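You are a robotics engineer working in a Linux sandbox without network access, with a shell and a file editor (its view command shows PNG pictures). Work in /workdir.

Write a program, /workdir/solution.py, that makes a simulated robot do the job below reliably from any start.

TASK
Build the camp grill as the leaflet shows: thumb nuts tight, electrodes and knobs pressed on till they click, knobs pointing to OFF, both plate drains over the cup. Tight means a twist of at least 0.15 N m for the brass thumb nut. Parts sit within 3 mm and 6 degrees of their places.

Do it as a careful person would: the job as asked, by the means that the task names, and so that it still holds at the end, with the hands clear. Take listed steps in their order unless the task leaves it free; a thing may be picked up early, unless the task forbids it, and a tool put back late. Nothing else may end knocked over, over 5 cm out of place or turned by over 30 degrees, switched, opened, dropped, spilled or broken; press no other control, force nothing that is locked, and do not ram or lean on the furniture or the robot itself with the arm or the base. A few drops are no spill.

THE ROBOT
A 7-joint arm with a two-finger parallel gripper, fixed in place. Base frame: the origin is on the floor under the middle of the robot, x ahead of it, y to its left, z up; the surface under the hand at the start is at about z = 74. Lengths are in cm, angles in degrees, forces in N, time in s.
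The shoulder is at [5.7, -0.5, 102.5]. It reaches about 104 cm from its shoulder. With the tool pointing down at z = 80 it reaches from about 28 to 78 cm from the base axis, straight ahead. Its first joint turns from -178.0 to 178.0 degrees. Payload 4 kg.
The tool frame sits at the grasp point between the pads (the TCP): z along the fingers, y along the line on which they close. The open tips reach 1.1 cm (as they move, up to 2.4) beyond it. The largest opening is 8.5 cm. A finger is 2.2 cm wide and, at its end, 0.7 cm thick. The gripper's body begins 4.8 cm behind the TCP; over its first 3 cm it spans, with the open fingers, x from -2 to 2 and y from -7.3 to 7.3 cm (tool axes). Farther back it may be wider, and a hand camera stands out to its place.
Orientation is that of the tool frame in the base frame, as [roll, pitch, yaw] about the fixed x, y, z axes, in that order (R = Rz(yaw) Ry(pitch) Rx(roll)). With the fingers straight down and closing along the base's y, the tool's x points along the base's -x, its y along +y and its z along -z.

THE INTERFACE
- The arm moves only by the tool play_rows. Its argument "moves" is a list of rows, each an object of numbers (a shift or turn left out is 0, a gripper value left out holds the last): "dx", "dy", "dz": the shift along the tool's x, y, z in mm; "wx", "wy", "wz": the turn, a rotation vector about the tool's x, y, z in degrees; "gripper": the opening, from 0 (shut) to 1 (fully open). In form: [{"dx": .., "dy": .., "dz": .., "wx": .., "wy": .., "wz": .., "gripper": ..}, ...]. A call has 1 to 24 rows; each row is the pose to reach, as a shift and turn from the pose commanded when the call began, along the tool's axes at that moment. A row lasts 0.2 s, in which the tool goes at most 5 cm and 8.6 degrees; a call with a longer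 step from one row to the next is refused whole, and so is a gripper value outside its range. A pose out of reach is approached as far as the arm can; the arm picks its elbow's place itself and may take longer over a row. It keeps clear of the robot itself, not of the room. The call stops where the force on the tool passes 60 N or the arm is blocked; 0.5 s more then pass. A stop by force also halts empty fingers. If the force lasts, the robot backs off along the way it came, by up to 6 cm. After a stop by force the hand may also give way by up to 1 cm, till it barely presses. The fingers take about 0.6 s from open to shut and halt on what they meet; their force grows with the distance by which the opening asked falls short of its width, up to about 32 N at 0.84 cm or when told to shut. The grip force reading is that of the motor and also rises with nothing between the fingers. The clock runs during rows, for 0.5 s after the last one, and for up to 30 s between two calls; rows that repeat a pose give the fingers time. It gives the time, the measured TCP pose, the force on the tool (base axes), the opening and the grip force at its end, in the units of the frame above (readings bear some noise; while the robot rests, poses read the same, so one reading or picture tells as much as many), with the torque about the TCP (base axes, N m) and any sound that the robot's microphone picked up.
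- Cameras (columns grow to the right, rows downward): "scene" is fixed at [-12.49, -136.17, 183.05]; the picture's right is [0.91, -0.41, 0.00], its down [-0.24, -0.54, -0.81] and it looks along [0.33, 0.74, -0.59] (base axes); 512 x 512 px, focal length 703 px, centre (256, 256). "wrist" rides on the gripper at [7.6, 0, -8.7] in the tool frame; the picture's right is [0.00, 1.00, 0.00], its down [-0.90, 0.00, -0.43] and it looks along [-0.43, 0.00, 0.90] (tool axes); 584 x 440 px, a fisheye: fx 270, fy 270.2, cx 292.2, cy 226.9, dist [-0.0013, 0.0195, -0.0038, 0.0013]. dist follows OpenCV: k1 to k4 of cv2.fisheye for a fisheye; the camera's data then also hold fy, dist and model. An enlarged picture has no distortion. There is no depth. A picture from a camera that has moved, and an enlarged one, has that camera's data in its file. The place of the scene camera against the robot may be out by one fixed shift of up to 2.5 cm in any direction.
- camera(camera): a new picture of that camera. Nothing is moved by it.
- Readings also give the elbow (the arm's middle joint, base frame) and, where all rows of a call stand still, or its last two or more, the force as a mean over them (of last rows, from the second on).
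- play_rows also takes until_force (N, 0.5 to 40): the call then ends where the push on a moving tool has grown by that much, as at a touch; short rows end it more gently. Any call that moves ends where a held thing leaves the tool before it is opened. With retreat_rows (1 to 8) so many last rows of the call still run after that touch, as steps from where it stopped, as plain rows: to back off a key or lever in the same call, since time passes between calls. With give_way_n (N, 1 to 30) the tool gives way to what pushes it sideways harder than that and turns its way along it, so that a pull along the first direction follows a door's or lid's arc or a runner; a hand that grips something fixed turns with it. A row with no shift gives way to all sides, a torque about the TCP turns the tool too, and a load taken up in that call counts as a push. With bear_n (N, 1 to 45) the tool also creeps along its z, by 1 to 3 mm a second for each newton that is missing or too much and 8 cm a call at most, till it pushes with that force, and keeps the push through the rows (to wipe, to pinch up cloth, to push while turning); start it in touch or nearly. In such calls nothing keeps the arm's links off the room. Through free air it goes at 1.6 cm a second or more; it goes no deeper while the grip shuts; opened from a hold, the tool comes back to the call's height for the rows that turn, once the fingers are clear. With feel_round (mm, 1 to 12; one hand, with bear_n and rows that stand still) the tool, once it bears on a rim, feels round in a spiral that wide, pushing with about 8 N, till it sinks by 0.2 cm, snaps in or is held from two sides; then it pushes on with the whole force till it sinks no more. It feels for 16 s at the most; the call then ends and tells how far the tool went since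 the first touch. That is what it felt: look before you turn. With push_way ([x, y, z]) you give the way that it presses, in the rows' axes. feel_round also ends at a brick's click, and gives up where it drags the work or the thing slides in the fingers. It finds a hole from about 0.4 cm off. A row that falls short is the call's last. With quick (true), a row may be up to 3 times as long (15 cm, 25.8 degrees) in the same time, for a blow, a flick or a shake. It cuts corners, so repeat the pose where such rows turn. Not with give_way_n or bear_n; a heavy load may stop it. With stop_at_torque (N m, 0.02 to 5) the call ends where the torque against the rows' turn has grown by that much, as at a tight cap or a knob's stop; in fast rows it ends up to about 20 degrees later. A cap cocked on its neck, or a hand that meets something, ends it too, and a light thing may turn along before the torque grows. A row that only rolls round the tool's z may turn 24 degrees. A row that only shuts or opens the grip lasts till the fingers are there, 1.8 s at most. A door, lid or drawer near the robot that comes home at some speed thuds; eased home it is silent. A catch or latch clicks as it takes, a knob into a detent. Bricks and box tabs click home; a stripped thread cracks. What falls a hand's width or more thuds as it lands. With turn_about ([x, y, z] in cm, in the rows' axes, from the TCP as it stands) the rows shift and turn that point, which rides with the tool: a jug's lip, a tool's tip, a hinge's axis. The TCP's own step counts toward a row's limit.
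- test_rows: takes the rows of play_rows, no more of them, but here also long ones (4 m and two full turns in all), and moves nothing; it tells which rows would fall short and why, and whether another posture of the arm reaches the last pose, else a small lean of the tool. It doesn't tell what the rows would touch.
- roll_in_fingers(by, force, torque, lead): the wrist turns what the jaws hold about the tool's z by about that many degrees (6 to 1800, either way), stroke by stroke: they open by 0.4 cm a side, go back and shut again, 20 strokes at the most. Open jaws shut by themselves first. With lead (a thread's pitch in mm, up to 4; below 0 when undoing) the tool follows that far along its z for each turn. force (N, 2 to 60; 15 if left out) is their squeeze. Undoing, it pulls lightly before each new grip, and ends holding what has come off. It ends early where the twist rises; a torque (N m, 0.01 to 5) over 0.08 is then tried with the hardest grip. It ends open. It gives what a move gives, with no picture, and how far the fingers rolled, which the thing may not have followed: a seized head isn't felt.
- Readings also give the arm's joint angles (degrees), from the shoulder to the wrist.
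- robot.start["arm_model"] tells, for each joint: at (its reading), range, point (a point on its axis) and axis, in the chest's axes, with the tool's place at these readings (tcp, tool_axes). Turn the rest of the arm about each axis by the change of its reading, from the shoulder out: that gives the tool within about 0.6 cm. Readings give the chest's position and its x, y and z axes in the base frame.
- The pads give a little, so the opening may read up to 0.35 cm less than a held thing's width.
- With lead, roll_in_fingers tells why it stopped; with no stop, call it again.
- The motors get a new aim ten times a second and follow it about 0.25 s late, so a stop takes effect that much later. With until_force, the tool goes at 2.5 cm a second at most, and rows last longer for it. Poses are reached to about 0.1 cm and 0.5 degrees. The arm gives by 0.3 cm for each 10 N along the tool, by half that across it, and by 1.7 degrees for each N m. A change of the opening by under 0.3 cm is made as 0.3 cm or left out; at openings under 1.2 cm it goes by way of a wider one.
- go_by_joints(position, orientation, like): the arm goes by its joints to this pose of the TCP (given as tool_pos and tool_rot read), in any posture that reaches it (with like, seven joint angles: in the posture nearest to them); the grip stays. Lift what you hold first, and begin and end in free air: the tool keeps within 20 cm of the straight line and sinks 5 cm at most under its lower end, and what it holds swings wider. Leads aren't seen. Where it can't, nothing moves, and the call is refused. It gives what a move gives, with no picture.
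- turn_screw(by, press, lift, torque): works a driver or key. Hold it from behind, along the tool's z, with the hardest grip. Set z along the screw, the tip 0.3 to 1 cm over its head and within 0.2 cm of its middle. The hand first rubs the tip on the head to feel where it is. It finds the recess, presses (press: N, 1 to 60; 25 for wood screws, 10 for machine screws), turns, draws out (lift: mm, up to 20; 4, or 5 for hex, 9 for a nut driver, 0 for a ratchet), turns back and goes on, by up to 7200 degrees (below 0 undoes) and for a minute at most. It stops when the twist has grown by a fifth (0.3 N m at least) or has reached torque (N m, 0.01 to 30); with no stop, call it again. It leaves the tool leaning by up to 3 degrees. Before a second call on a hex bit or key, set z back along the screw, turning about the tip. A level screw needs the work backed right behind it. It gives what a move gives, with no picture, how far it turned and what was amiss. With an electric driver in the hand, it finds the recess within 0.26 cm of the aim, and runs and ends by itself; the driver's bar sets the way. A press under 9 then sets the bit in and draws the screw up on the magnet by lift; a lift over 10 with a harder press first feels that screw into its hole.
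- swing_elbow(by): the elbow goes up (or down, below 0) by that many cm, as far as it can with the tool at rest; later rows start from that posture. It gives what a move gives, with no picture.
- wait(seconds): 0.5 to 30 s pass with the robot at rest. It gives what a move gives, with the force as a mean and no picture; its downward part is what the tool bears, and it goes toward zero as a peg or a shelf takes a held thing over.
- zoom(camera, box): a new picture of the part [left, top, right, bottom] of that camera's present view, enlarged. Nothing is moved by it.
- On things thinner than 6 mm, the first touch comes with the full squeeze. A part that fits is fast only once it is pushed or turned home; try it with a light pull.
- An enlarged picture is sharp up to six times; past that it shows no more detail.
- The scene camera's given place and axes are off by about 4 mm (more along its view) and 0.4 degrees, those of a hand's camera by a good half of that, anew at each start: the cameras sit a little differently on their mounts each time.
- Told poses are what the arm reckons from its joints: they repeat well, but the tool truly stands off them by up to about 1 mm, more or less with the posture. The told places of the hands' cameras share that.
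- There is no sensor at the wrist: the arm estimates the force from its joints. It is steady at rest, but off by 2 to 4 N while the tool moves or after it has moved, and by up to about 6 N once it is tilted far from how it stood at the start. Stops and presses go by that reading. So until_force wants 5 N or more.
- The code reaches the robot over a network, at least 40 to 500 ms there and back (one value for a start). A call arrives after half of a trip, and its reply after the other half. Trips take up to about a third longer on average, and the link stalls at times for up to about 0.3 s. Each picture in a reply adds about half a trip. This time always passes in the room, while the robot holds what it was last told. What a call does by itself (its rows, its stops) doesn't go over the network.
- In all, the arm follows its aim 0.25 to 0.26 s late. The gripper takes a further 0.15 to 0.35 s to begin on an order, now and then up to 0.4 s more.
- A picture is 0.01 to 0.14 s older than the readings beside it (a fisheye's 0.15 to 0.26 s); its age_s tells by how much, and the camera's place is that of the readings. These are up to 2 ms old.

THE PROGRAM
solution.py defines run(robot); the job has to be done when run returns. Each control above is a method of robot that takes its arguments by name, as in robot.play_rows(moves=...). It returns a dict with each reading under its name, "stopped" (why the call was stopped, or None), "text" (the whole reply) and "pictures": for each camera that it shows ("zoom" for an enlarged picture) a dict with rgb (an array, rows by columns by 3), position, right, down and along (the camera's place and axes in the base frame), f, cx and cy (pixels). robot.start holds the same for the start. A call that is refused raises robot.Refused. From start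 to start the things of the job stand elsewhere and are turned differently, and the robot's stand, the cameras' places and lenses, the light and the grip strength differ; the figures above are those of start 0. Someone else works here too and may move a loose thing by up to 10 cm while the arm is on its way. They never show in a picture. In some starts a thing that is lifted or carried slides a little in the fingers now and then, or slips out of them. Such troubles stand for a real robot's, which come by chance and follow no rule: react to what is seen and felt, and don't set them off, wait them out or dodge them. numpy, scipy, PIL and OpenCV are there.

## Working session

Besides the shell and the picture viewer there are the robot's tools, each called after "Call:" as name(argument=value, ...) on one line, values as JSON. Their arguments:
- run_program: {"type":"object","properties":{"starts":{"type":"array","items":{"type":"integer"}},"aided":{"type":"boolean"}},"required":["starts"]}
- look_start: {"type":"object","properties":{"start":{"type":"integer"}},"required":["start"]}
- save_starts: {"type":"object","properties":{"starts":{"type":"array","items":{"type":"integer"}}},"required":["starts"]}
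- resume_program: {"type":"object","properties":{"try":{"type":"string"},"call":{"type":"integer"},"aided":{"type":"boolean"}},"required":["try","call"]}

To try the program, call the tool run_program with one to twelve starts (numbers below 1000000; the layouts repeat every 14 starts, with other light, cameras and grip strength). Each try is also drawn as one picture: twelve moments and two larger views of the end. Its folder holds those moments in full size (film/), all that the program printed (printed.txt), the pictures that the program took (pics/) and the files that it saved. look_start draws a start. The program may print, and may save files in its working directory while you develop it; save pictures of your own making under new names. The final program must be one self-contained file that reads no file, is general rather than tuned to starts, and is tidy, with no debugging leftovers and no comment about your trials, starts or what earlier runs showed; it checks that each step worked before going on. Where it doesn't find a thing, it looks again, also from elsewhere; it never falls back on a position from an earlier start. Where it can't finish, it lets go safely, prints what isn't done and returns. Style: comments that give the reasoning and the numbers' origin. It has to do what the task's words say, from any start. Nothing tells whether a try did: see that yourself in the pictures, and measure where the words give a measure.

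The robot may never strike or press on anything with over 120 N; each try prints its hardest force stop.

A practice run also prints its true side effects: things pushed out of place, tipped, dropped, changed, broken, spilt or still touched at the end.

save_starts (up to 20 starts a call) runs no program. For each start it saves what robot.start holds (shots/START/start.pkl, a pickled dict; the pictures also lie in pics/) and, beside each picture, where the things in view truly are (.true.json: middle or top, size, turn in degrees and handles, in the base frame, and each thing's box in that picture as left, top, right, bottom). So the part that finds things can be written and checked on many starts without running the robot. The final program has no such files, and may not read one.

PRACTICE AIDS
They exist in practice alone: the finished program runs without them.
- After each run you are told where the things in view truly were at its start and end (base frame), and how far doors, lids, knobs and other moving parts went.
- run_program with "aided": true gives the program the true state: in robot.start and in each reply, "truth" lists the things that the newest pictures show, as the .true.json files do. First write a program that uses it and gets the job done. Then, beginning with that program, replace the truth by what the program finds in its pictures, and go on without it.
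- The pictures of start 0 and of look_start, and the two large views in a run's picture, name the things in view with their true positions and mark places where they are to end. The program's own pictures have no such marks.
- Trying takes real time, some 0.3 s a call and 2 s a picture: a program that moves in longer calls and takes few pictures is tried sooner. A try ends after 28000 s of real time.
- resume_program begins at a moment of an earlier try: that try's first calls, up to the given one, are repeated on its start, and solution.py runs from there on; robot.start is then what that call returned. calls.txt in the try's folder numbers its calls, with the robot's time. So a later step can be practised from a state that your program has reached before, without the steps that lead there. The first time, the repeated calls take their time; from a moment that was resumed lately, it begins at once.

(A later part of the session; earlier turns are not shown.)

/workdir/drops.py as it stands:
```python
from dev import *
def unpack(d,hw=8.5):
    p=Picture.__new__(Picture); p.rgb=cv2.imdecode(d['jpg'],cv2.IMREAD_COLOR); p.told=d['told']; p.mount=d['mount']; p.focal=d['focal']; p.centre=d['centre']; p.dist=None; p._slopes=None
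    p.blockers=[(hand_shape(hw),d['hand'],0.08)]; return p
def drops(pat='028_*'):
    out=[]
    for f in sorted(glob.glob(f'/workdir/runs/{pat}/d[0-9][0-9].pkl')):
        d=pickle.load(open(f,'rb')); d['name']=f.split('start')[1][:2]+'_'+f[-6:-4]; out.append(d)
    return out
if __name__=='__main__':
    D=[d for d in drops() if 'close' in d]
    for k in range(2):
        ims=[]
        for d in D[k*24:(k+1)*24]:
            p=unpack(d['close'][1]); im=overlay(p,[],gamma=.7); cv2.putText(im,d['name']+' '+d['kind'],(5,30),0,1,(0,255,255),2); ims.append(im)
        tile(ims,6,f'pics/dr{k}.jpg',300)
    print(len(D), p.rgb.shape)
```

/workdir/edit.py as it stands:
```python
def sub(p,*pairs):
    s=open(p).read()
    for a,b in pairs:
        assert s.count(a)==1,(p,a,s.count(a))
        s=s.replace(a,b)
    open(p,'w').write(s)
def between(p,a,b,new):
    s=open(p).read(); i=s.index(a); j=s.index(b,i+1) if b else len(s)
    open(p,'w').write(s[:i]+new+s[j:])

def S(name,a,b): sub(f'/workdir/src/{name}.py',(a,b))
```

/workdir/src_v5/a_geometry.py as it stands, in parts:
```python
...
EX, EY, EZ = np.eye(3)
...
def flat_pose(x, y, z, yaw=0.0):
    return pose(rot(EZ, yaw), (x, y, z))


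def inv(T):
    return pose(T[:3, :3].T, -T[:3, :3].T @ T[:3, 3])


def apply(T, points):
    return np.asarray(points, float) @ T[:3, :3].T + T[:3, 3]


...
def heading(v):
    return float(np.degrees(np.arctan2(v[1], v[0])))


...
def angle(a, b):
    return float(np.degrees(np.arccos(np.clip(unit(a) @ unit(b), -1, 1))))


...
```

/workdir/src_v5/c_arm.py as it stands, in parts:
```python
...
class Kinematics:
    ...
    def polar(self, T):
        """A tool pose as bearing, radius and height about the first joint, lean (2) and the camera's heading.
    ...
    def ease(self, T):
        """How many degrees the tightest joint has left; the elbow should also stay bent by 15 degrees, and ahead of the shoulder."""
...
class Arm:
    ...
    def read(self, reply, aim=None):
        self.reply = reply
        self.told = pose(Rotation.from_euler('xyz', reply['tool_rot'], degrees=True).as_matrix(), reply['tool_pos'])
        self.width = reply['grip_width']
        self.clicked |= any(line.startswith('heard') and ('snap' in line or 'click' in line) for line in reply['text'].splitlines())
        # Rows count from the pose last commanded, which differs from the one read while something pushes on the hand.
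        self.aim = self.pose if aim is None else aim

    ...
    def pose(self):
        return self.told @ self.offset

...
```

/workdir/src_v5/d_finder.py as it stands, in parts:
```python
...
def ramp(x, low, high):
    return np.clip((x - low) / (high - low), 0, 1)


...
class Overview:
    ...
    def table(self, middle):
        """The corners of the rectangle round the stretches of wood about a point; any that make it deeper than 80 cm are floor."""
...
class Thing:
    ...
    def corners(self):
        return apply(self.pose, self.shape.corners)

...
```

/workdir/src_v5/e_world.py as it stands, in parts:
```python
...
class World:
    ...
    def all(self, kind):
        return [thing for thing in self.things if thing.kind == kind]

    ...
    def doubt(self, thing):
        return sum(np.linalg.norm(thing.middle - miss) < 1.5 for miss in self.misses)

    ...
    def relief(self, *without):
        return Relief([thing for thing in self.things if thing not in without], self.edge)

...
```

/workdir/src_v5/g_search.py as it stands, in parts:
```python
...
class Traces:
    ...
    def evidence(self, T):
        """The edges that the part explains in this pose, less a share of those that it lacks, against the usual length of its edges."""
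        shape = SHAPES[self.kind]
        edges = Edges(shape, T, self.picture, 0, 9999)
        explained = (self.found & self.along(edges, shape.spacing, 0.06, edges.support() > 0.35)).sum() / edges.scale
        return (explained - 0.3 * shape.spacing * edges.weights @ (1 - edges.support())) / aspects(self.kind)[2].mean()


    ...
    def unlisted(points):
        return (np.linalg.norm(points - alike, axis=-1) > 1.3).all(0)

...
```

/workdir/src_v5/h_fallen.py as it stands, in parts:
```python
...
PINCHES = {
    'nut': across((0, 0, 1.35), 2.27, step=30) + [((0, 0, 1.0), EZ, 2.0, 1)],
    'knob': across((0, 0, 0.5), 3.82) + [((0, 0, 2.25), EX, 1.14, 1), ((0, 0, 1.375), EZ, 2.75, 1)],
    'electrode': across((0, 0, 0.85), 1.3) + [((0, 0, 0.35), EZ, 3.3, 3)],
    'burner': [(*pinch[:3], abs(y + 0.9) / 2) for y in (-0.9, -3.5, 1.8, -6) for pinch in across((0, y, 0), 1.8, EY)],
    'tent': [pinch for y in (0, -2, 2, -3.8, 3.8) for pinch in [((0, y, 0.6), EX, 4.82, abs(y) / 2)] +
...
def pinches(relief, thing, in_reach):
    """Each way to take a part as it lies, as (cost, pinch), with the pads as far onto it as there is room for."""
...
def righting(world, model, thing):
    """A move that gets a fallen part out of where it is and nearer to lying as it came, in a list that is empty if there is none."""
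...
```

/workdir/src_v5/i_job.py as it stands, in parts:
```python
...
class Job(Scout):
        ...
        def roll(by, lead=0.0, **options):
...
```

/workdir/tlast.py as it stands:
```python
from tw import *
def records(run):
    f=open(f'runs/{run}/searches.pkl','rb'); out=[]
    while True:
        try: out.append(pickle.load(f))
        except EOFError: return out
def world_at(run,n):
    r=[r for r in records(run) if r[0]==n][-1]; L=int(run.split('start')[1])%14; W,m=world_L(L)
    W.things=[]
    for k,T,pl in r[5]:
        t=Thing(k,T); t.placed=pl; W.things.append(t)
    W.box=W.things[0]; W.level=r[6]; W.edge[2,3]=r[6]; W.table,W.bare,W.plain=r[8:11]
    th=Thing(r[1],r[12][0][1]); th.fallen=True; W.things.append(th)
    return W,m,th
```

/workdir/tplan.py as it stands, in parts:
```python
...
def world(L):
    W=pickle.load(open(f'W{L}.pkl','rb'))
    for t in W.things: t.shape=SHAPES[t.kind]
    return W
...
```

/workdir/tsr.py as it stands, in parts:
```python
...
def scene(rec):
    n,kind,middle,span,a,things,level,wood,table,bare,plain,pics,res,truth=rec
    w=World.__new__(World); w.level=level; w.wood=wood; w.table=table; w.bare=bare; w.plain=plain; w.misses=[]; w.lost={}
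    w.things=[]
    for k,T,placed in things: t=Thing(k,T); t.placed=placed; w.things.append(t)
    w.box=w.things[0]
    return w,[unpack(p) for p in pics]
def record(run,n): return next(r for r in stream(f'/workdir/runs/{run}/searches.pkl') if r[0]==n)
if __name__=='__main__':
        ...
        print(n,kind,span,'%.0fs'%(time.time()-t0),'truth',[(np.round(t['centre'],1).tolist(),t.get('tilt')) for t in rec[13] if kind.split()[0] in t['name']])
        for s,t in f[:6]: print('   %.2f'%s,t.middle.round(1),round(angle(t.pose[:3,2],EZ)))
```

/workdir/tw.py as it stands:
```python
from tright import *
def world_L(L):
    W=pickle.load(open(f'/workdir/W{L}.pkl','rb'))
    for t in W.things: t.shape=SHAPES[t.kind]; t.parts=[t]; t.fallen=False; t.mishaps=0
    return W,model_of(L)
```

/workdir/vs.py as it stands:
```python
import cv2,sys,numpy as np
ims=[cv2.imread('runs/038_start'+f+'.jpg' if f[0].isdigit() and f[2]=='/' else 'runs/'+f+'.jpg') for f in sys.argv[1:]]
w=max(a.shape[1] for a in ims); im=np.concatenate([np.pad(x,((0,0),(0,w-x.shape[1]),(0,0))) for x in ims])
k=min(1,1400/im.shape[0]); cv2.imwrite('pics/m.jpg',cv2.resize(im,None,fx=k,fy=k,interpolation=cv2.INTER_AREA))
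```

```bash
cd /workdir && grep -n "def ramp" -A3 src/*.py; PYTHONPATH=.:$PYTHONPATH python3 tsr.py 038_start22; echo; PYTHONPATH=.:$PYTHONPATH timeout 500 python3 tsr.py 038_start22 139 166 180
```

```text
src/d_finder.py:5:def ramp(x, low, high):
src/d_finder.py-6-    return np.clip((x - low) / (high - low), 0, 1)
src/d_finder.py-7-
src/d_finder.py-8-
46 burner 15 [np.float64(0.76), np.float64(0.61)]; 52 burner 1.5 [np.float64(1.26), np.float64(1.1)]; 58 burner 1.5 [np.float64(1.25), np.float64(1.08)]; 79 burner 1.5 [np.float64(1.09), np.float64(0.45)]; 103 burner 1.5 [np.float64(1.01), np.float64(0.9)]; 139 burner 15 [np.float64(0.14), np.float64(0.13)]; 166 burner 15 [np.float64(0.19), np.float64(0.19)]; 174 burner 1.5 [np.float64(0.22), np.float64(0.19)]; 180 burner 1.5 [np.float64(0.26), np.float64(0.25)]; 192 burner 1.5 [np.float64(0.25), np.float64(0.2)]; 200 burner 15 [np.float64(0.22), np.float64(0.18)]; 206 burner 1.5 [np.float64(0.33), np.float64(0.26)]; 212 burner 1.5 [np.float64(0.16), np.float64(0.15)]; 233 nut 15 [np.float64(0.6), np.float64(0.6)]; 239 nut 1.5 [np.float64(0.66), np.float64(0.63)]; 245 nut 1.5 [np.float64(0.73), np.float64(0.64)]; 266 nut 1.5 [np.float64(0.64), np.float64(0.56)]; 367 nut 15 [np.float64(0.43), np.float64(0.42)]; 373 nut 1.5 [np.float64(0.46), np.float64(0.42)]; 379 nut 1.5 [np.float64(0.39), np.float64(0.33)]; 400 nut 1.5 [np.float64(0.61), np.float64(0.54)]; 544 nut 1.5 [np.float64(0.73), np.float64(0.71)]; 564 nut 1.5 [np.float64(0.86), np.float64(0.76)]; 588 nut 1.5 [np.float64(0.51), np.float64(0.51)]; 613 nut 1.5 [np.float64(0.57), np.float64(0.51)]; 708 electrode 15 [np.float64(0.61), np.float64(0.6)]; 714 electrode 1.5 [np.float64(0.73), np.float64(0.64)]; 720 electrode 1.5 [np.float64(0.72), np.float64(0.64)]; 758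 electrode 15 [np.float64(0.59), np.float64(0.59)]; 764 electrode 1.5 [np.float64(0.88), np.float64(0.74)]; 770 electrode 1.5 [np.float64(0.89), np.float64(0.78)]; 793 electrode 1.5 [np.float64(0.65), np.float64(0.65)]; 831 tent 15 [np.float64(0.47), np.float64(0.47)]; 837 tent 1.5 [np.float64(0.64), np.float64(0.55)]; 843 tent 1.5 [np.float64(0.64), np.float64(0.56)]; 882 tent 15 [np.float64(0.31), np.float64(0.31)]; 889 tent 1.5 [np.float64(0.46), np.float64(0.4)]; 895 tent 1.5 [np.float64(0.46), np.float64(0.4)]; 906 tent 2.9141548297290147 [np.float64(0.33), np.float64(0.33)]; 917 tent 2.9080966763684946 [np.float64(0.36), np.float64(0.36)]; 928 tent 2.8971407409420156 [np.float64(0.4), np.float64(0.4)]; 941 tent 1.5 [np.float64(0.4), np.float64(0.4)]; 954 tent 2.905428846900615 [np.float64(0.35), np.float64(0.35)]; 965 tent 2.935763082868481 [np.float64(0.37), np.float64(0.37)]; 976 tent 2.9079816849815843 [np.float64(0.35), np.float64(0.35)]; 989 tent 1.5 [np.float64(0.4), np.float64(0.4)]; 1000 tent 2.8860982108061464 [np.float64(0.37), np.float64(0.37)]; 1014 tent 2.9121714817787225 [np.float64(0.35), np.float64(0.35)]; 1025 tent 2.8974328559244107 [np.float64(0.38), np.float64(0.38)]; 1053 knob 15 [np.float64(1.15), np.float64(0.39)]; 1059 knob 1.5 [np.float64(1.53), np.float64(1.32)]; 1065 knob 1.5 [np.float64(1.52), np.float64(1.35)]; 1109 knob 15 [np.float64(0.82), np.float64(0.8)]; 1115 knob 1.5 [np.float64(0.96), np.float64(0.83)]; 1121 knob 1.5 [np.float64(0.92), np.float64(0.8)]; 1142 knob 1.5 [np.float64(0.85), np.float64(0.42)]; 1167 knob 1.5 [np.float64(1.33), np.float64(0.39)]; 1206 cup 15 [np.float64(0.52), np.float64(0.51)]; 1212 cup 1.5 [np.float64(0.8), np.float64(0.8)]; 1218 cup 1.5 [np.float64(0.83), np.float64(0.72)]; 1257 flat plate 15 [np.float64(0.55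), np.float64(0.19)]; 1263 flat plate 1.5 [np.float64(0.52), np.float64(0.46)]; 1269 flat plate 1.5 [np.float64(0.54), np.float64(0.16)]; 1309 ribbed plate 15 [np.float64(1.49), np.float64(0.95)]; 1315 ribbed plate 1.5 [np.float64(1.93), np.float64(1.68)]; 1321 ribbed plate 1.5 [np.float64(1.94), np.float64(1.68)]; 1361 back guard 15 [np.float64(0.72), np.float64(0.72)]; 1367 back guard 1.5 [np.float64(0.92), np.float64(0.8)]; 1373 back guard 1.5 [np.float64(0.92), np.float64(0.8)]; 1384 back guard 2.6840799595055707 [np.float64(1.04), np.float64(0.9)]; 1395 back guard 2.693888835131788 [np.float64(1.23), np.float64(1.07)]; 1406 back guard 2.019750153585117 [np.float64(1.18), np.float64(1.03)]; 1417 back guard 1.8876355188713898 [np.float64(1.09), np.float64(0.95)]; 1428 back guard 1.5258147569401497 [np.float64(1.04), np.float64(0.9)]; 1470 side guard 15 [np.float64(0.96), np.float64(0.95)]; 1476 side guard 1.5 [np.float64(1.1), np.float64(0.96)]; 1482 side guard 1.5 [np.float64(1.09), np.float64(0.95)]; 1493 side guard 2.6477890867836225 [np.float64(0.91), np.float64(0.79)]; 1504 side guard 2.650304428726128 [np.float64(0.96), np.float64(0.83)]; 1515 side guard 2.5896555989879957 [np.float64(1.16), np.float64(1.01)]; 1526 side guard 2.272783545693932 [np.float64(1.14), np.float64(0.99)]; 1537 side guard 1.8880051867389351 [np.float64(1.08), np.float64(0.94)]; 1548 side guard 1.5207183432202478 [np.float64(1.06), np.float64(0.92)]; 1588 side guard 15 [np.float64(0.7), np.float64(0.7)]; 1594 side guard 1.5 [np.float64(0.99), np.float64(0.86)]; 1600 side guard 1.5 [np.float64(0.98), np.float64(0.86)]; 1611 side guard 2.2195745786542527 [np.float64(0.91), np.float64(0.79)]; 1622 side guard 1.5944801606466399 [np.float64(1.18), np.float64(1.03)]; 1633 side guard 1.880200043237443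 [np.float64(1.11), np.float64(0.96)]; Traceback (most recent call last):
  File "/workdir/tsr.py", line 23, in <module>
    w,pics=scene(rec); t0=time.time(); f=search(kind,pics,w,middle,span,*a)
                                         ~~~~~~^^^^^^^^^^^^^^^^^^^^^^^^^^^^
  File "/workdir/src/g_search.py", line 155, in search
    tried, relief, share = [], world.relief(), 1 if span < 10 else 0.35
                               ~~~~~~~~~~~~^^
  File "/workdir/src/e_world.py", line 141, in relief
    return Relief([thing for thing in self.things if thing not in without], self.edge)
                                                                            ^^^^^^^^^
AttributeError: 'World' object has no attribute 'edge'
```

```bash
cd /workdir && cat probe_part.py; sed -n 1,159p src/b_shapes.py | grep -n "tent" -A6 | head -40
```

```text
# ---- dev harness
import pickle, traceback, time
class Proxy:
    def __init__(s,r): s.r=r; s.n=0; s.start=r.start; s.Refused=r.Refused; s.truth=[]
    def __getattr__(s,k):
        f=getattr(s.r,k)
        def g(**a):
            s.n+=1; r=f(**a); s.truth=r.get('truth') or s.truth
            if k not in('zoom','camera'): open('replies.txt','a').write(f"[{s.n}] {k} {len(a.get('moves',()))} { {x:y for x,y in a.items() if x not in ('moves','position','like','orientation')} } {line(r)}\n")
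            return r
        return g
P=None
def fmt(x):
    if isinstance(x,(float,np.floating)): return f'{x:.2f}'
    if isinstance(x,(tuple,list,np.ndarray)): return '('+' '.join(fmt(y) for y in x)+')'
    return str(x)
def log(*a):
    t=f'[{P.n}] '+' '.join(map(fmt,a)); open('log.txt','a').write(t+'\n')
    if a[0]=='TROUBLE' and 'practice' not in t: print(t[:80],flush=True)
def line(r):
    extra=[l[:110].replace('the force on the tool changed by as much as was asked; the commanded pose now lies on the row','F') for l in r['text'].split('\n') if not l.split(':')[0] in ('clock','tool_pos','tool_rot','ft_force','ft_torque','grip_width','gripper_force','joint angles','elbow','chest position','chest axes','mean force') and not l.startswith('joints allow')]
    return ' '.join(map(fmt,(r['clock'],r['tool_pos'],r['tool_rot'],'F',r['ft_force'],'T',r['ft_torque'],'w',r['grip_width'],'J',np.round(r['joint angles']).astype(int),extra)))
def brief(arm):
    r=arm.reply; return ' '.join(map(fmt,('t',r['clock'],'z',r['tool_pos'][2],'F',r['ft_force'],'Tz',r['ft_torque'][2],'w',r['grip_width'],'heard'*('heard' in r['text']),'S'*bool(r['stopped']))))
_fit=fit; LAST={}; INSIDE=[]
def fit(shape,T,pictures,*a,**k):
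    r=_fit(shape,T,pictures,*a,**k)
    if len(pictures)<3 and not INSIDE and all(p.dist is None for p in pictures):
        name=[n for n,s in SHAPES.items() if s is shape]
        for p in pictures:
            LAST[P.n]=LAST.get(P.n,0)+1
            if LAST[P.n]>8: continue
            im=(255*(p.rgb/255.)**.7).astype(np.uint8)[...,::-1].copy(); e=Edges(shape,r[0],p,0,5000,k.get('keep'))
            for (u,v),s in zip(e.pixels,e.support()): cv2.circle(im,(int(u*16),int(v*16)),12,(0,255,0) if s>.4 else (255,0,255),-1,cv2.LINE_AA,4)
            cv2.imwrite(f'o{P.n:04d}_{LAST[P.n]}_{(name+["x"])[0].replace(" ","")}.jpg',im)
    return r
_locate=Scout.locate
def locate(self,thing,T,pictures,freedom,pivot=None,*a,**k):
    r=_locate(self,thing,T,pictures,freedom,pivot,*a,**k)
    names={id(s):n for n,s in SHAPES.items()}
    pickle.dump((P.n,thing.kind,T,freedom,pivot,r,self.arm.pose,self.arm.width,[(p.told,p.mount,[(names.get(id(s)),B,g) for s,B,g in p.blockers]) for p in pictures]),open('fits.pkl','ab'))
    return r
Scout.locate=locate
import sys,os,re
START=int(re.findall(r'start(\d+)',os.getcwd())[-1]); RNG=np.random.default_rng(START); ARMED=[False]
_search=search
def search(kind,pictures,world,middle,span,*a):
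    t0=time.process_time(); f=_search(kind,pictures,world,middle,span,*a); ims=[]
    for p in pictures:
        im=(255*(p.rgb/255.)**.7).astype(np.uint8)[...,::-1].copy()
        if f:
            e=Edges(SHAPES[kind],f[0][1].pose,p,0,5000)
            for (u,v),s in zip(e.pixels,e.support()): cv2.circle(im,(int(u*16),int(v*16)),12,(0,255,0) if s>.4 else (255,0,255),-1,cv2.LINE_AA,4)
        ims.append(cv2.resize(im,None,fx=440/im.shape[0],fy=440/im.shape[0]))
    im=np.concatenate(ims,1); cv2.putText(im,f"{P.n} {kind} {f[0][0] if f else 0:.2f}",(5,25),0,.8,(0,255,255),2); cv2.imwrite(f's{P.n:04d}_{"wide" if span>2 else "close"}.jpg',im)
    pickle.dump((P.n,kind,middle,span,a,[(t.kind,t.pose,t.placed) for t in world.things],world.level,world.wood,world.table,world.bare,world.plain,
        [dict(jpg=cv2.imencode('.jpg',p.rgb,[1,97])[1],told=p.told,mount=p.mount,focal=p.focal,centre=p.centre,hand=p.blockers[0][1]) for p in pictures],[(s,t.pose) for s,t in f],P.truth),open('searches.pkl','ab'))
    tr=[(np.round(t['centre'],1),t.get('tilt')) for t in P.truth if kind.split()[0] in t['name'] and np.linalg.norm(np.subtract(t['centre'],middle)[:2])<span+8]
    log('  truth',tr,'cpu',time.process_time()-t0)
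    return f
_follow=Arm.follow
def follow(self,path,speed=1.0,opening=None,strict=True):
    if ARMED[0] and speed==0.5 and self.holding:
        ARMED[0]=False; k=int(RNG.integers(1,len(path)-1)); _follow(self,path[:k+1],speed)
        w=self.width; self.holding=0.0; b=path[min(k+3,len(path)-1)]; a=self.aim
        self.play([between(a,b,t) for t in (.25,.5,.75,1)],w+0.8); self.grip(0)
        log('DROP',k,len(path),self.pose[:3,3]); raise Trouble('practice drop')
    _follow(self,path,speed,opening,strict)
Arm.follow=follow
_run=run; ALL=list(STEPS)
def tolerant(robot,chance):
    job=Job(robot); job.survey()
    for step,places in STEPS.items():
        places=list(places); digit=str(2+ALL.index(step))
        while places:
            ARMED[0]=digit in chance; log('==',step,len(places))
            try: job.persist(dict(places),job.fill_one,places)
            except (Trouble,robot.Refused) as e:
                print('GAVE UP',step,e); log('GAVE UP',step,str(e)); job.attempt(job.free_hand); break
            except Exception:
                traceback.print_exc(); log('CRASH',traceback.format_exc()); job.attempt(job.free_hand); break
    if job.rack_home is not None: job.persist((),job.return_rack)
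    job.rise(12)
def run(robot):
    global P,TRIES
    P=Proxy(robot); t0=time.time(); only,chance=CFG.get(START,CFG.get('*',((),'')))
    for i,k in list(enumerate(STEPS)):
        if only and str(i+2) not in only: del STEPS[k]
    if only: TRIES=4
    try: tolerant(P,chance) if only else _run(P)
    except Exception: traceback.print_exc()
    print('calls',P.n,'real',round(time.time()-t0),'cpu',round(time.process_time()))
74:def tent_shape():
75-    skirt, roof = [(2.41, 0), (2.41, 1.08), (2.21, 0.95), (2.21, 0)], [(2.41, 1.08), (0, 2.15), (0, 1.93), (2.21, 0.95)]
76-    return Shape([prism(np.multiply(outline, (s, 1)), -4.85, 4.85, (0, 2, 1)) for outline in (skirt, roof) for s in (-1, 1)], (), 0.15)
77-
78-
79-def cup_shape():
80-    walls = [block(s * 2.52, s * 2.8, -1.9, 1.9, 0.3, 3.6) for s in (-1, 1)] + \
--
108:    'tent': tent_shape(),
109-    'knob': knob_shape(),
110-    'cup': cup_shape(),
111-    'flat plate': plate_shape(1),
112-    'ribbed plate': plate_shape(-1),
113-    'back guard': guard_shape(8.9),
114-    'side guard': guard_shape(5.8),
```

```bash
cd /workdir && python3 - <<'E'
s=open('tsr.py').read()
s=s.replace("    w.box=w.things[0]\n","    w.box=w.things[0]\n    ns=min((table+np.roll(table,1,axis=0))/2,key=np.linalg.norm); w.edge=flat_pose(*ns,level,heading(table.mean(0)-ns)-90)\n")
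s=s.replace("round(angle(t.pose[:3,2],EZ)))","round(angle(t.pose[:3,2],EZ)),'low %.2f'%(t.corners[:,2].min()-w.level),'edge y %.1f'%(inv(w.edge)@np.r_[t.middle,1])[1])")
open('tsr.py','w').write(s)
E
PYTHONPATH=.:$PYTHONPATH timeout 550 python3 tsr.py 038_start22 139 166 174 180 200 206; python3 vs.py 22/s0139_wide 22/s0166_wide 22/s0206_close
```

```text
139 burner 15 13s truth [([51.7, 6.6, 78.0], 0), ([48.2, 18.8, 75.0], 124)]
   0.10 [48.2 18.9 75. ] 128 low -0.09 edge y 20.4
   0.09 [48.3 18.9 74.9] 50 low -0.28 edge y 20.4
   0.05 [48.  19.  74.8] 52 low -0.69 edge y 20.1
   0.04 [48.  19.  74.9] 129 low -0.69 edge y 20.1
   0.03 [48.2 18.9 75. ] 76 low -0.27 edge y 20.3
   0.01 [48.2 18.7 75.2] 92 low -0.22 edge y 20.3
166 burner 15 12s truth [([51.7, 6.6, 78.0], 0), ([48.2, 18.8, 75.0], 124)]
   0.18 [48.4 19.3 75.1] 83 low -0.24 edge y 20.5
   0.17 [48.3 19.2 74.9] 70 low -0.26 edge y 20.5
   0.15 [26.1 21.4 74. ] 144 low -1.06 edge y -1.8
   0.14 [26.1 19.  74.1] 122 low -1.12 edge y -1.7
   0.12 [26.2 12.6 74.3] 125 low -1.24 edge y -1.7
   0.12 [48.4 19.4 75.3] 94 low -0.28 edge y 20.5
174 burner 1.5 5s truth [([51.7, 6.6, 78.0], 0), ([48.2, 18.8, 75.0], 124)]
   0.22 [26.1 18.5 74. ] 118 low -1.24 edge y -1.8
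   0.20 [26.1 19.2 74. ] 153 low -0.99 edge y -1.8
   0.15 [26.2 15.7 74.1] 123 low -1.10 edge y -1.7
   0.15 [26.  18.1 74. ] 163 low -1.05 edge y -1.8
   0.14 [26.1 16.3 74.1] 133 low -1.13 edge y -1.7
   0.13 [26.1 18.4 74. ] 67 low -1.44 edge y -1.8
180 burner 1.5 5s truth [([51.7, 6.6, 78.0], 0), ([48.2, 18.8, 75.0], 124)]
   0.26 [26.1 17.  73.8] 172 low -1.29 edge y -1.8
   0.23 [26.1 19.6 73.8] 171 low -1.33 edge y -1.8
   0.21 [26.1 19.8 73.9] 170 low -1.21 edge y -1.8
   0.16 [26.1 16.8 73.8] 146 low -1.48 edge y -1.8
   0.14 [26.1 14.1 74.1] 130 low -1.13 edge y -1.7
   0.12 [26.1 16.1 74. ] 80 low -1.33 edge y -1.7
200 burner 15 12s truth [([51.7, 6.6, 78.0], 0), ([48.2, 18.8, 75.0], 124)]
   0.28 [25.9 19.2 73.4] 164 low -1.66 edge y -1.9
   0.23 [25.9 19.4 73.4] 162 low -1.74 edge y -1.9
   0.17 [26.  20.1 73.5] 137 low -1.78 edge y -1.9
   0.16 [26.3 26.8 74.6] 114 low -0.72 edge y -1.6
   0.14 [26.  15.4 73.5] 132 low -1.57 edge y -1.8
   0.11 [26.  19.2 73. ] 105 low -3.22 edge y -1.9
206 burner 1.5 6s truth [([51.7, 6.6, 78.0], 0), ([48.2, 18.8, 75.0], 124)]
   0.42 [26.3 23.5 75.5] 167 low 0.43 edge y -1.5
   0.33 [26.2 24.  75.6] 105 low 0.40 edge y -1.6
   0.24 [26.  20.2 73.5] 147 low -1.52 edge y -1.9
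   0.23 [26.4 23.7 75.5] 165 low 0.44 edge y -1.5
   0.19 [26.2 24.  74.7] 152 low -0.96 edge y -1.6
   0.14 [26.2 24.3 74.3] 119 low -0.90 edge y -1.7
```

View /workdir/pics/m.jpg

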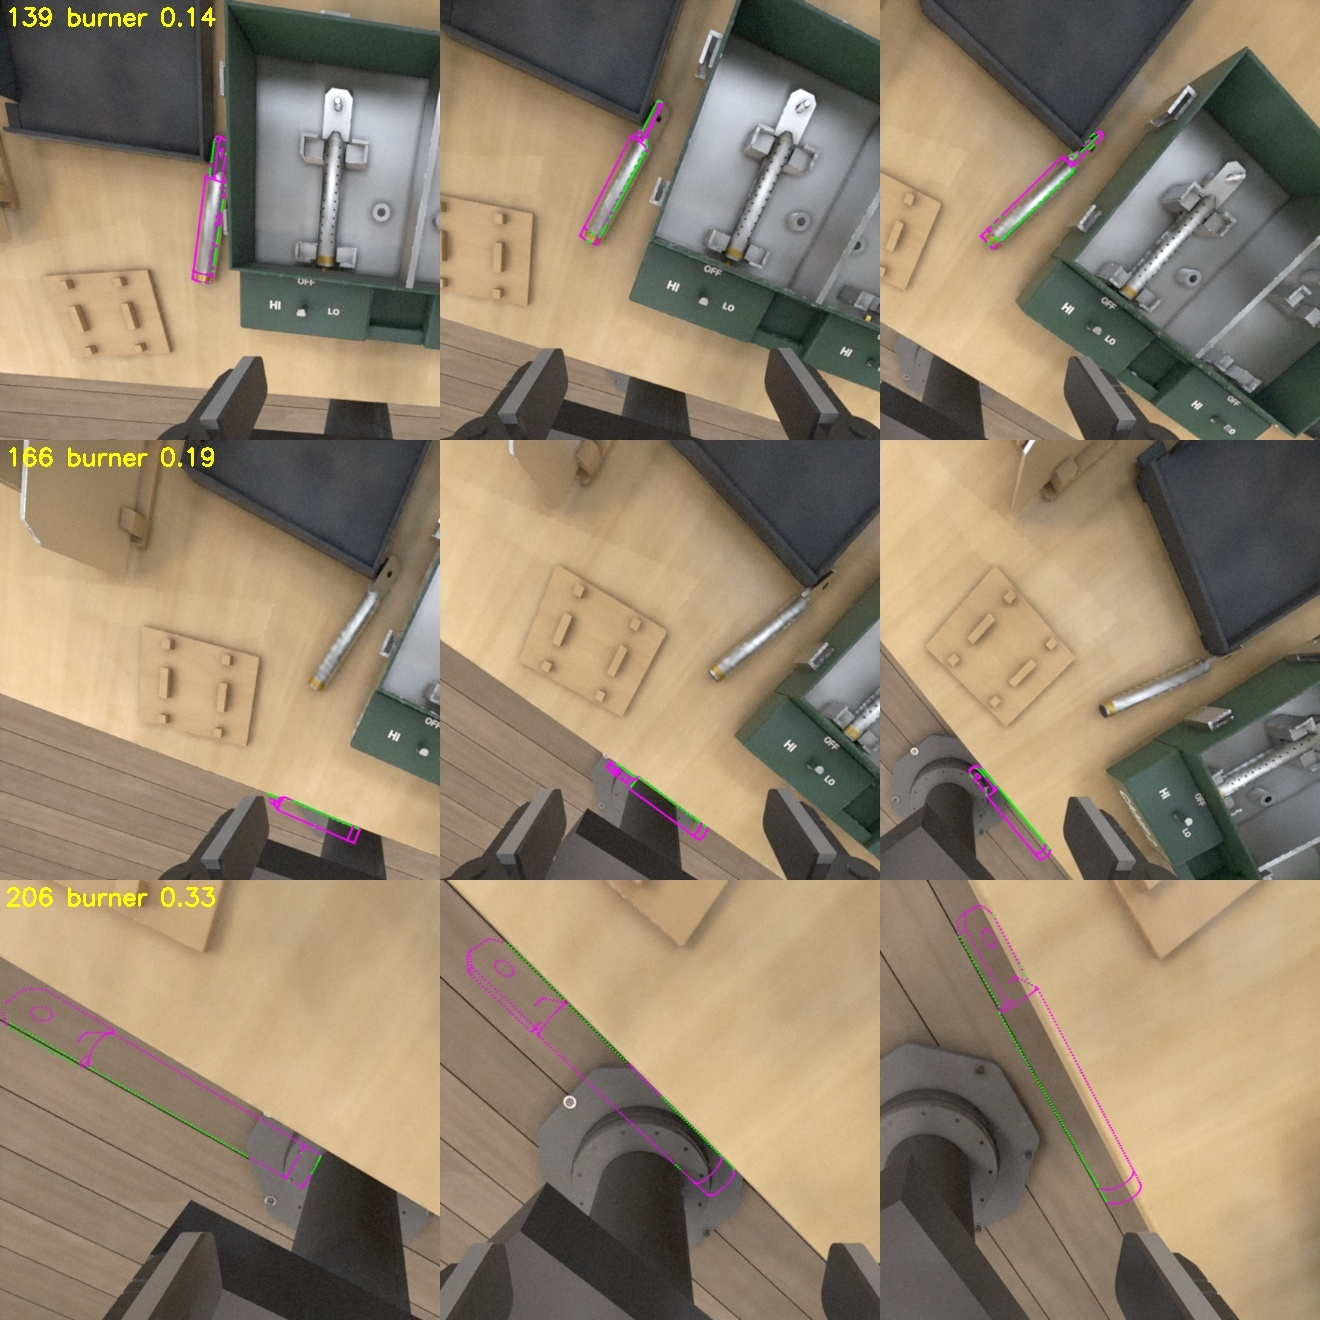

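```bash
cd /workdir && PYTHONPATH=.:$PYTHONPATH python3 - <<'E'
from edit import *
S('g_search','''    def unlisted(points):
        return (np.linalg.norm(points - alike, axis=-1) > 1.3).all(0)
''','''    def possible(points):
        """Which middles are over the table, and not those of a part that is listed already."""
        return (np.linalg.norm(points - alike, axis=-1) > 1.3).all(0) & (apply(inv(world.edge), points)[..., 1] > -0.2)
''')
S('g_search','np.where(unlisted(middles), scores, -99)','np.where(possible(middles), scores, -99)')
S('g_search','if unlisted(x[1].middle).all()','if possible(x[1].middle).all()')
S('g_search','''        return np.mean([trace.evidence(thing.pose) for trace in traces]) * np.sqrt(signs) * (1 - afloat), thing''',
'''        sunk = ramp(world.level - thing.corners[:, 2].min(), 0.7, 1.5)  # depth is told to about 0.5 cm
        return np.mean([trace.evidence(thing.pose) for trace in traces]) * np.sqrt(signs) * (1 - afloat) * (1 - sunk), thing''')
S('i_job','if evidence > 0.15 + 0.1 * self.world.doubt(thing)','if evidence > 0.09 + 0.15 * self.world.doubt(thing)')
E
PYTHONPATH=.:$PYTHONPATH timeout 550 python3 tsr.py 038_start22 139 166 200 | grep -v '^   0.0'
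cat > t.py <<'E'
from tlast import *
W,m,th=world_at('038_start22',895)
print(th.middle, (inv(W.box.pose)@np.r_[th.middle,1]).round(1), (inv(W.box.pose)@th.pose)[:3,:3].round(2))
rel=W.relief(th)
base=list(PINCHES['tent'])
for name,extra in (('now',[]),('skirt',[((s*2.2,y,0.6),(s*a,0,b),w,3+abs(y)/2) for s in (-1,1) for y in (0,-2,2,-3.8,3.8) for a,b,w in ((0,1,1.15),(0.41,0.91,1.05))])):
    PINCHES['tent']=base+extra
    p=list(pinches(rel,th,lambda t:m.ease(t)>0)); print(name,len(p),sorted(round(c,1) for c,_ in p)[:5])
    if p:
        mv=righting(W,m,th); print(mv and (mv[0].grasp.width, m.polar(th.pose@mv[0].grasp.pose).round(0), angle(mv[0].end[:3,2],EZ)))
E
PYTHONPATH=.:$PYTHONPATH python3 t.py; python3 vs.py 22/s0895_close
```

```text
139 burner 15 14s truth [([51.7, 6.6, 78.0], 0), ([48.2, 18.8, 75.0], 124)]
   0.10 [48.2 18.9 75. ] 128 low -0.09 edge y 20.4
166 burner 15 12s truth [([51.7, 6.6, 78.0], 0), ([48.2, 18.8, 75.0], 124)]
   0.18 [48.4 19.3 75.1] 83 low -0.24 edge y 20.5
   0.17 [48.4 19.1 74.7] 66 low -0.37 edge y 20.5
   0.12 [48.4 19.4 75.2] 98 low -0.26 edge y 20.5
   0.11 [48.3 19.3 75.1] 100 low -0.23 edge y 20.5
200 burner 15 12s truth [([51.7, 6.6, 78.0], 0), ([48.2, 18.8, 75.0], 124)]
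   -0.00 [44.4 19.9 75.9] 109 low -3.24 edge y 16.5
   -0.00 [44.3 20.1 73.6] 103 low -7.43 edge y 16.4
   -0.00 [40.3  5.1 75.8] 75 low -4.99 edge y 12.5
   -0.00 [43.6 19.6 78.7] 86 low -2.52 edge y 15.7
   -0.00 [44.7 19.8 75.6] 66 low -3.54 edge y 16.8
[ 55.795 -12.142  78.548] [11.   6.4  4.5  1. ] [[ 0.24  0.57 -0.79]
 [ 0.16 -0.82 -0.55]
 [-0.96  0.   -0.29]]
now 0 []
skirt 196 [np.float64(4.1), np.float64(4.1), np.float64(4.2), np.float64(4.2), np.float64(4.2)]
(1.05, array([-14.,  51.,  82.,  37., -26.,  44.]), 89.92576573613876)
```

View /workdir/pics/m.jpg

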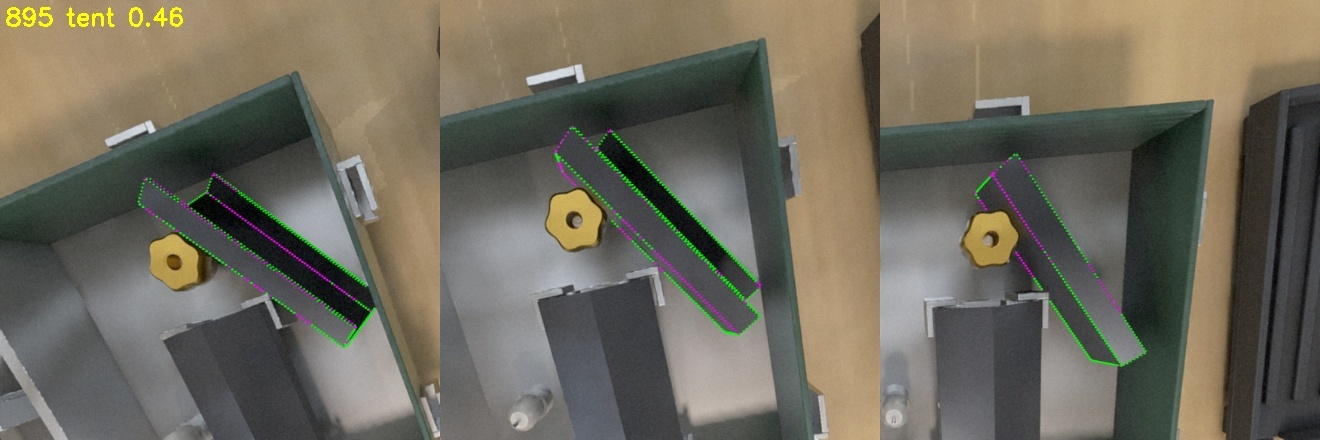

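```bash
cd /workdir && PYTHONPATH=.:$PYTHONPATH python3 - <<'E'
from edit import *
S('h_fallen','''    'tent': [pinch for y in (0, -2, 2, -3.8, 3.8) for pinch in [((0, y, 0.6), EX, 4.82, abs(y) / 2)] +
             [((s * 2.31, y, 0.4), EX, 0.2, 3 + abs(y) / 2) for s in (-1, 1)] + [((s * 1.2, y, 1.51), (s * 0.41, 0, 0.91), 0.2, 3) for s in (-1, 1)]],
''','''    # Across the whole tent; or on its skirt, on its roof, or from the roof to the skirt's edge.
    'tent': [((s * x, y, z), (s * axis[0], 0, axis[1]), width, cost + abs(y) / 2) for y in (0, -2, 2, -3.8, 3.8)
             for x, z, axis, width, cost in ((0, 0.6, (1, 0), 4.82, 0), (2.31, 0.4, (1, 0), 0.2, 3), (1.2, 1.51, (0.41, 0.91), 0.2, 2),
                                             (2.3, 0.55, (0.41, 0.91), 1.06, 4)) for s in (1, -1)[:1 + (x > 0)]],
''')
E
cat > t.py <<'E'
from tlast import *
import time
for run,n in (('038_start22',895),('038_start22',843)):
    W,m,th=world_at(run,n); t0=time.time()
    mv=righting(W,m,th); print(len(PINCHES['tent']),mv and (mv[0].grasp.width, m.polar(th.pose@mv[0].grasp.pose).round(0), angle(mv[0].end[:3,2],EZ)),time.time()-t0)
E
PYTHONPATH=.:$PYTHONPATH python3 t.py; for s in 17 18 25; do grep -n "GAVE UP" runs/038_start$s/log.txt; done
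```

```text
35 (1.06, array([ -15.,   51.,   82.,   32.,  -20., -135.]), 89.92576573613874) 22.09948182106018
35 (4.82, array([-34.,  39.,  77.,   0.,  -0., -36.]), 0.06716251660760883) 1.7047605514526367
342:[676] GAVE UP heat tents on their saddles the hand cannot get at the tent
81:[194] GAVE UP burners on their studs the hand cannot get at the burner
292:[632] GAVE UP electrodes clicked in the fingers met something on their way to the electrode
780:[1648] GAVE UP wind guards in their clips the hand cannot get at the side guard
```

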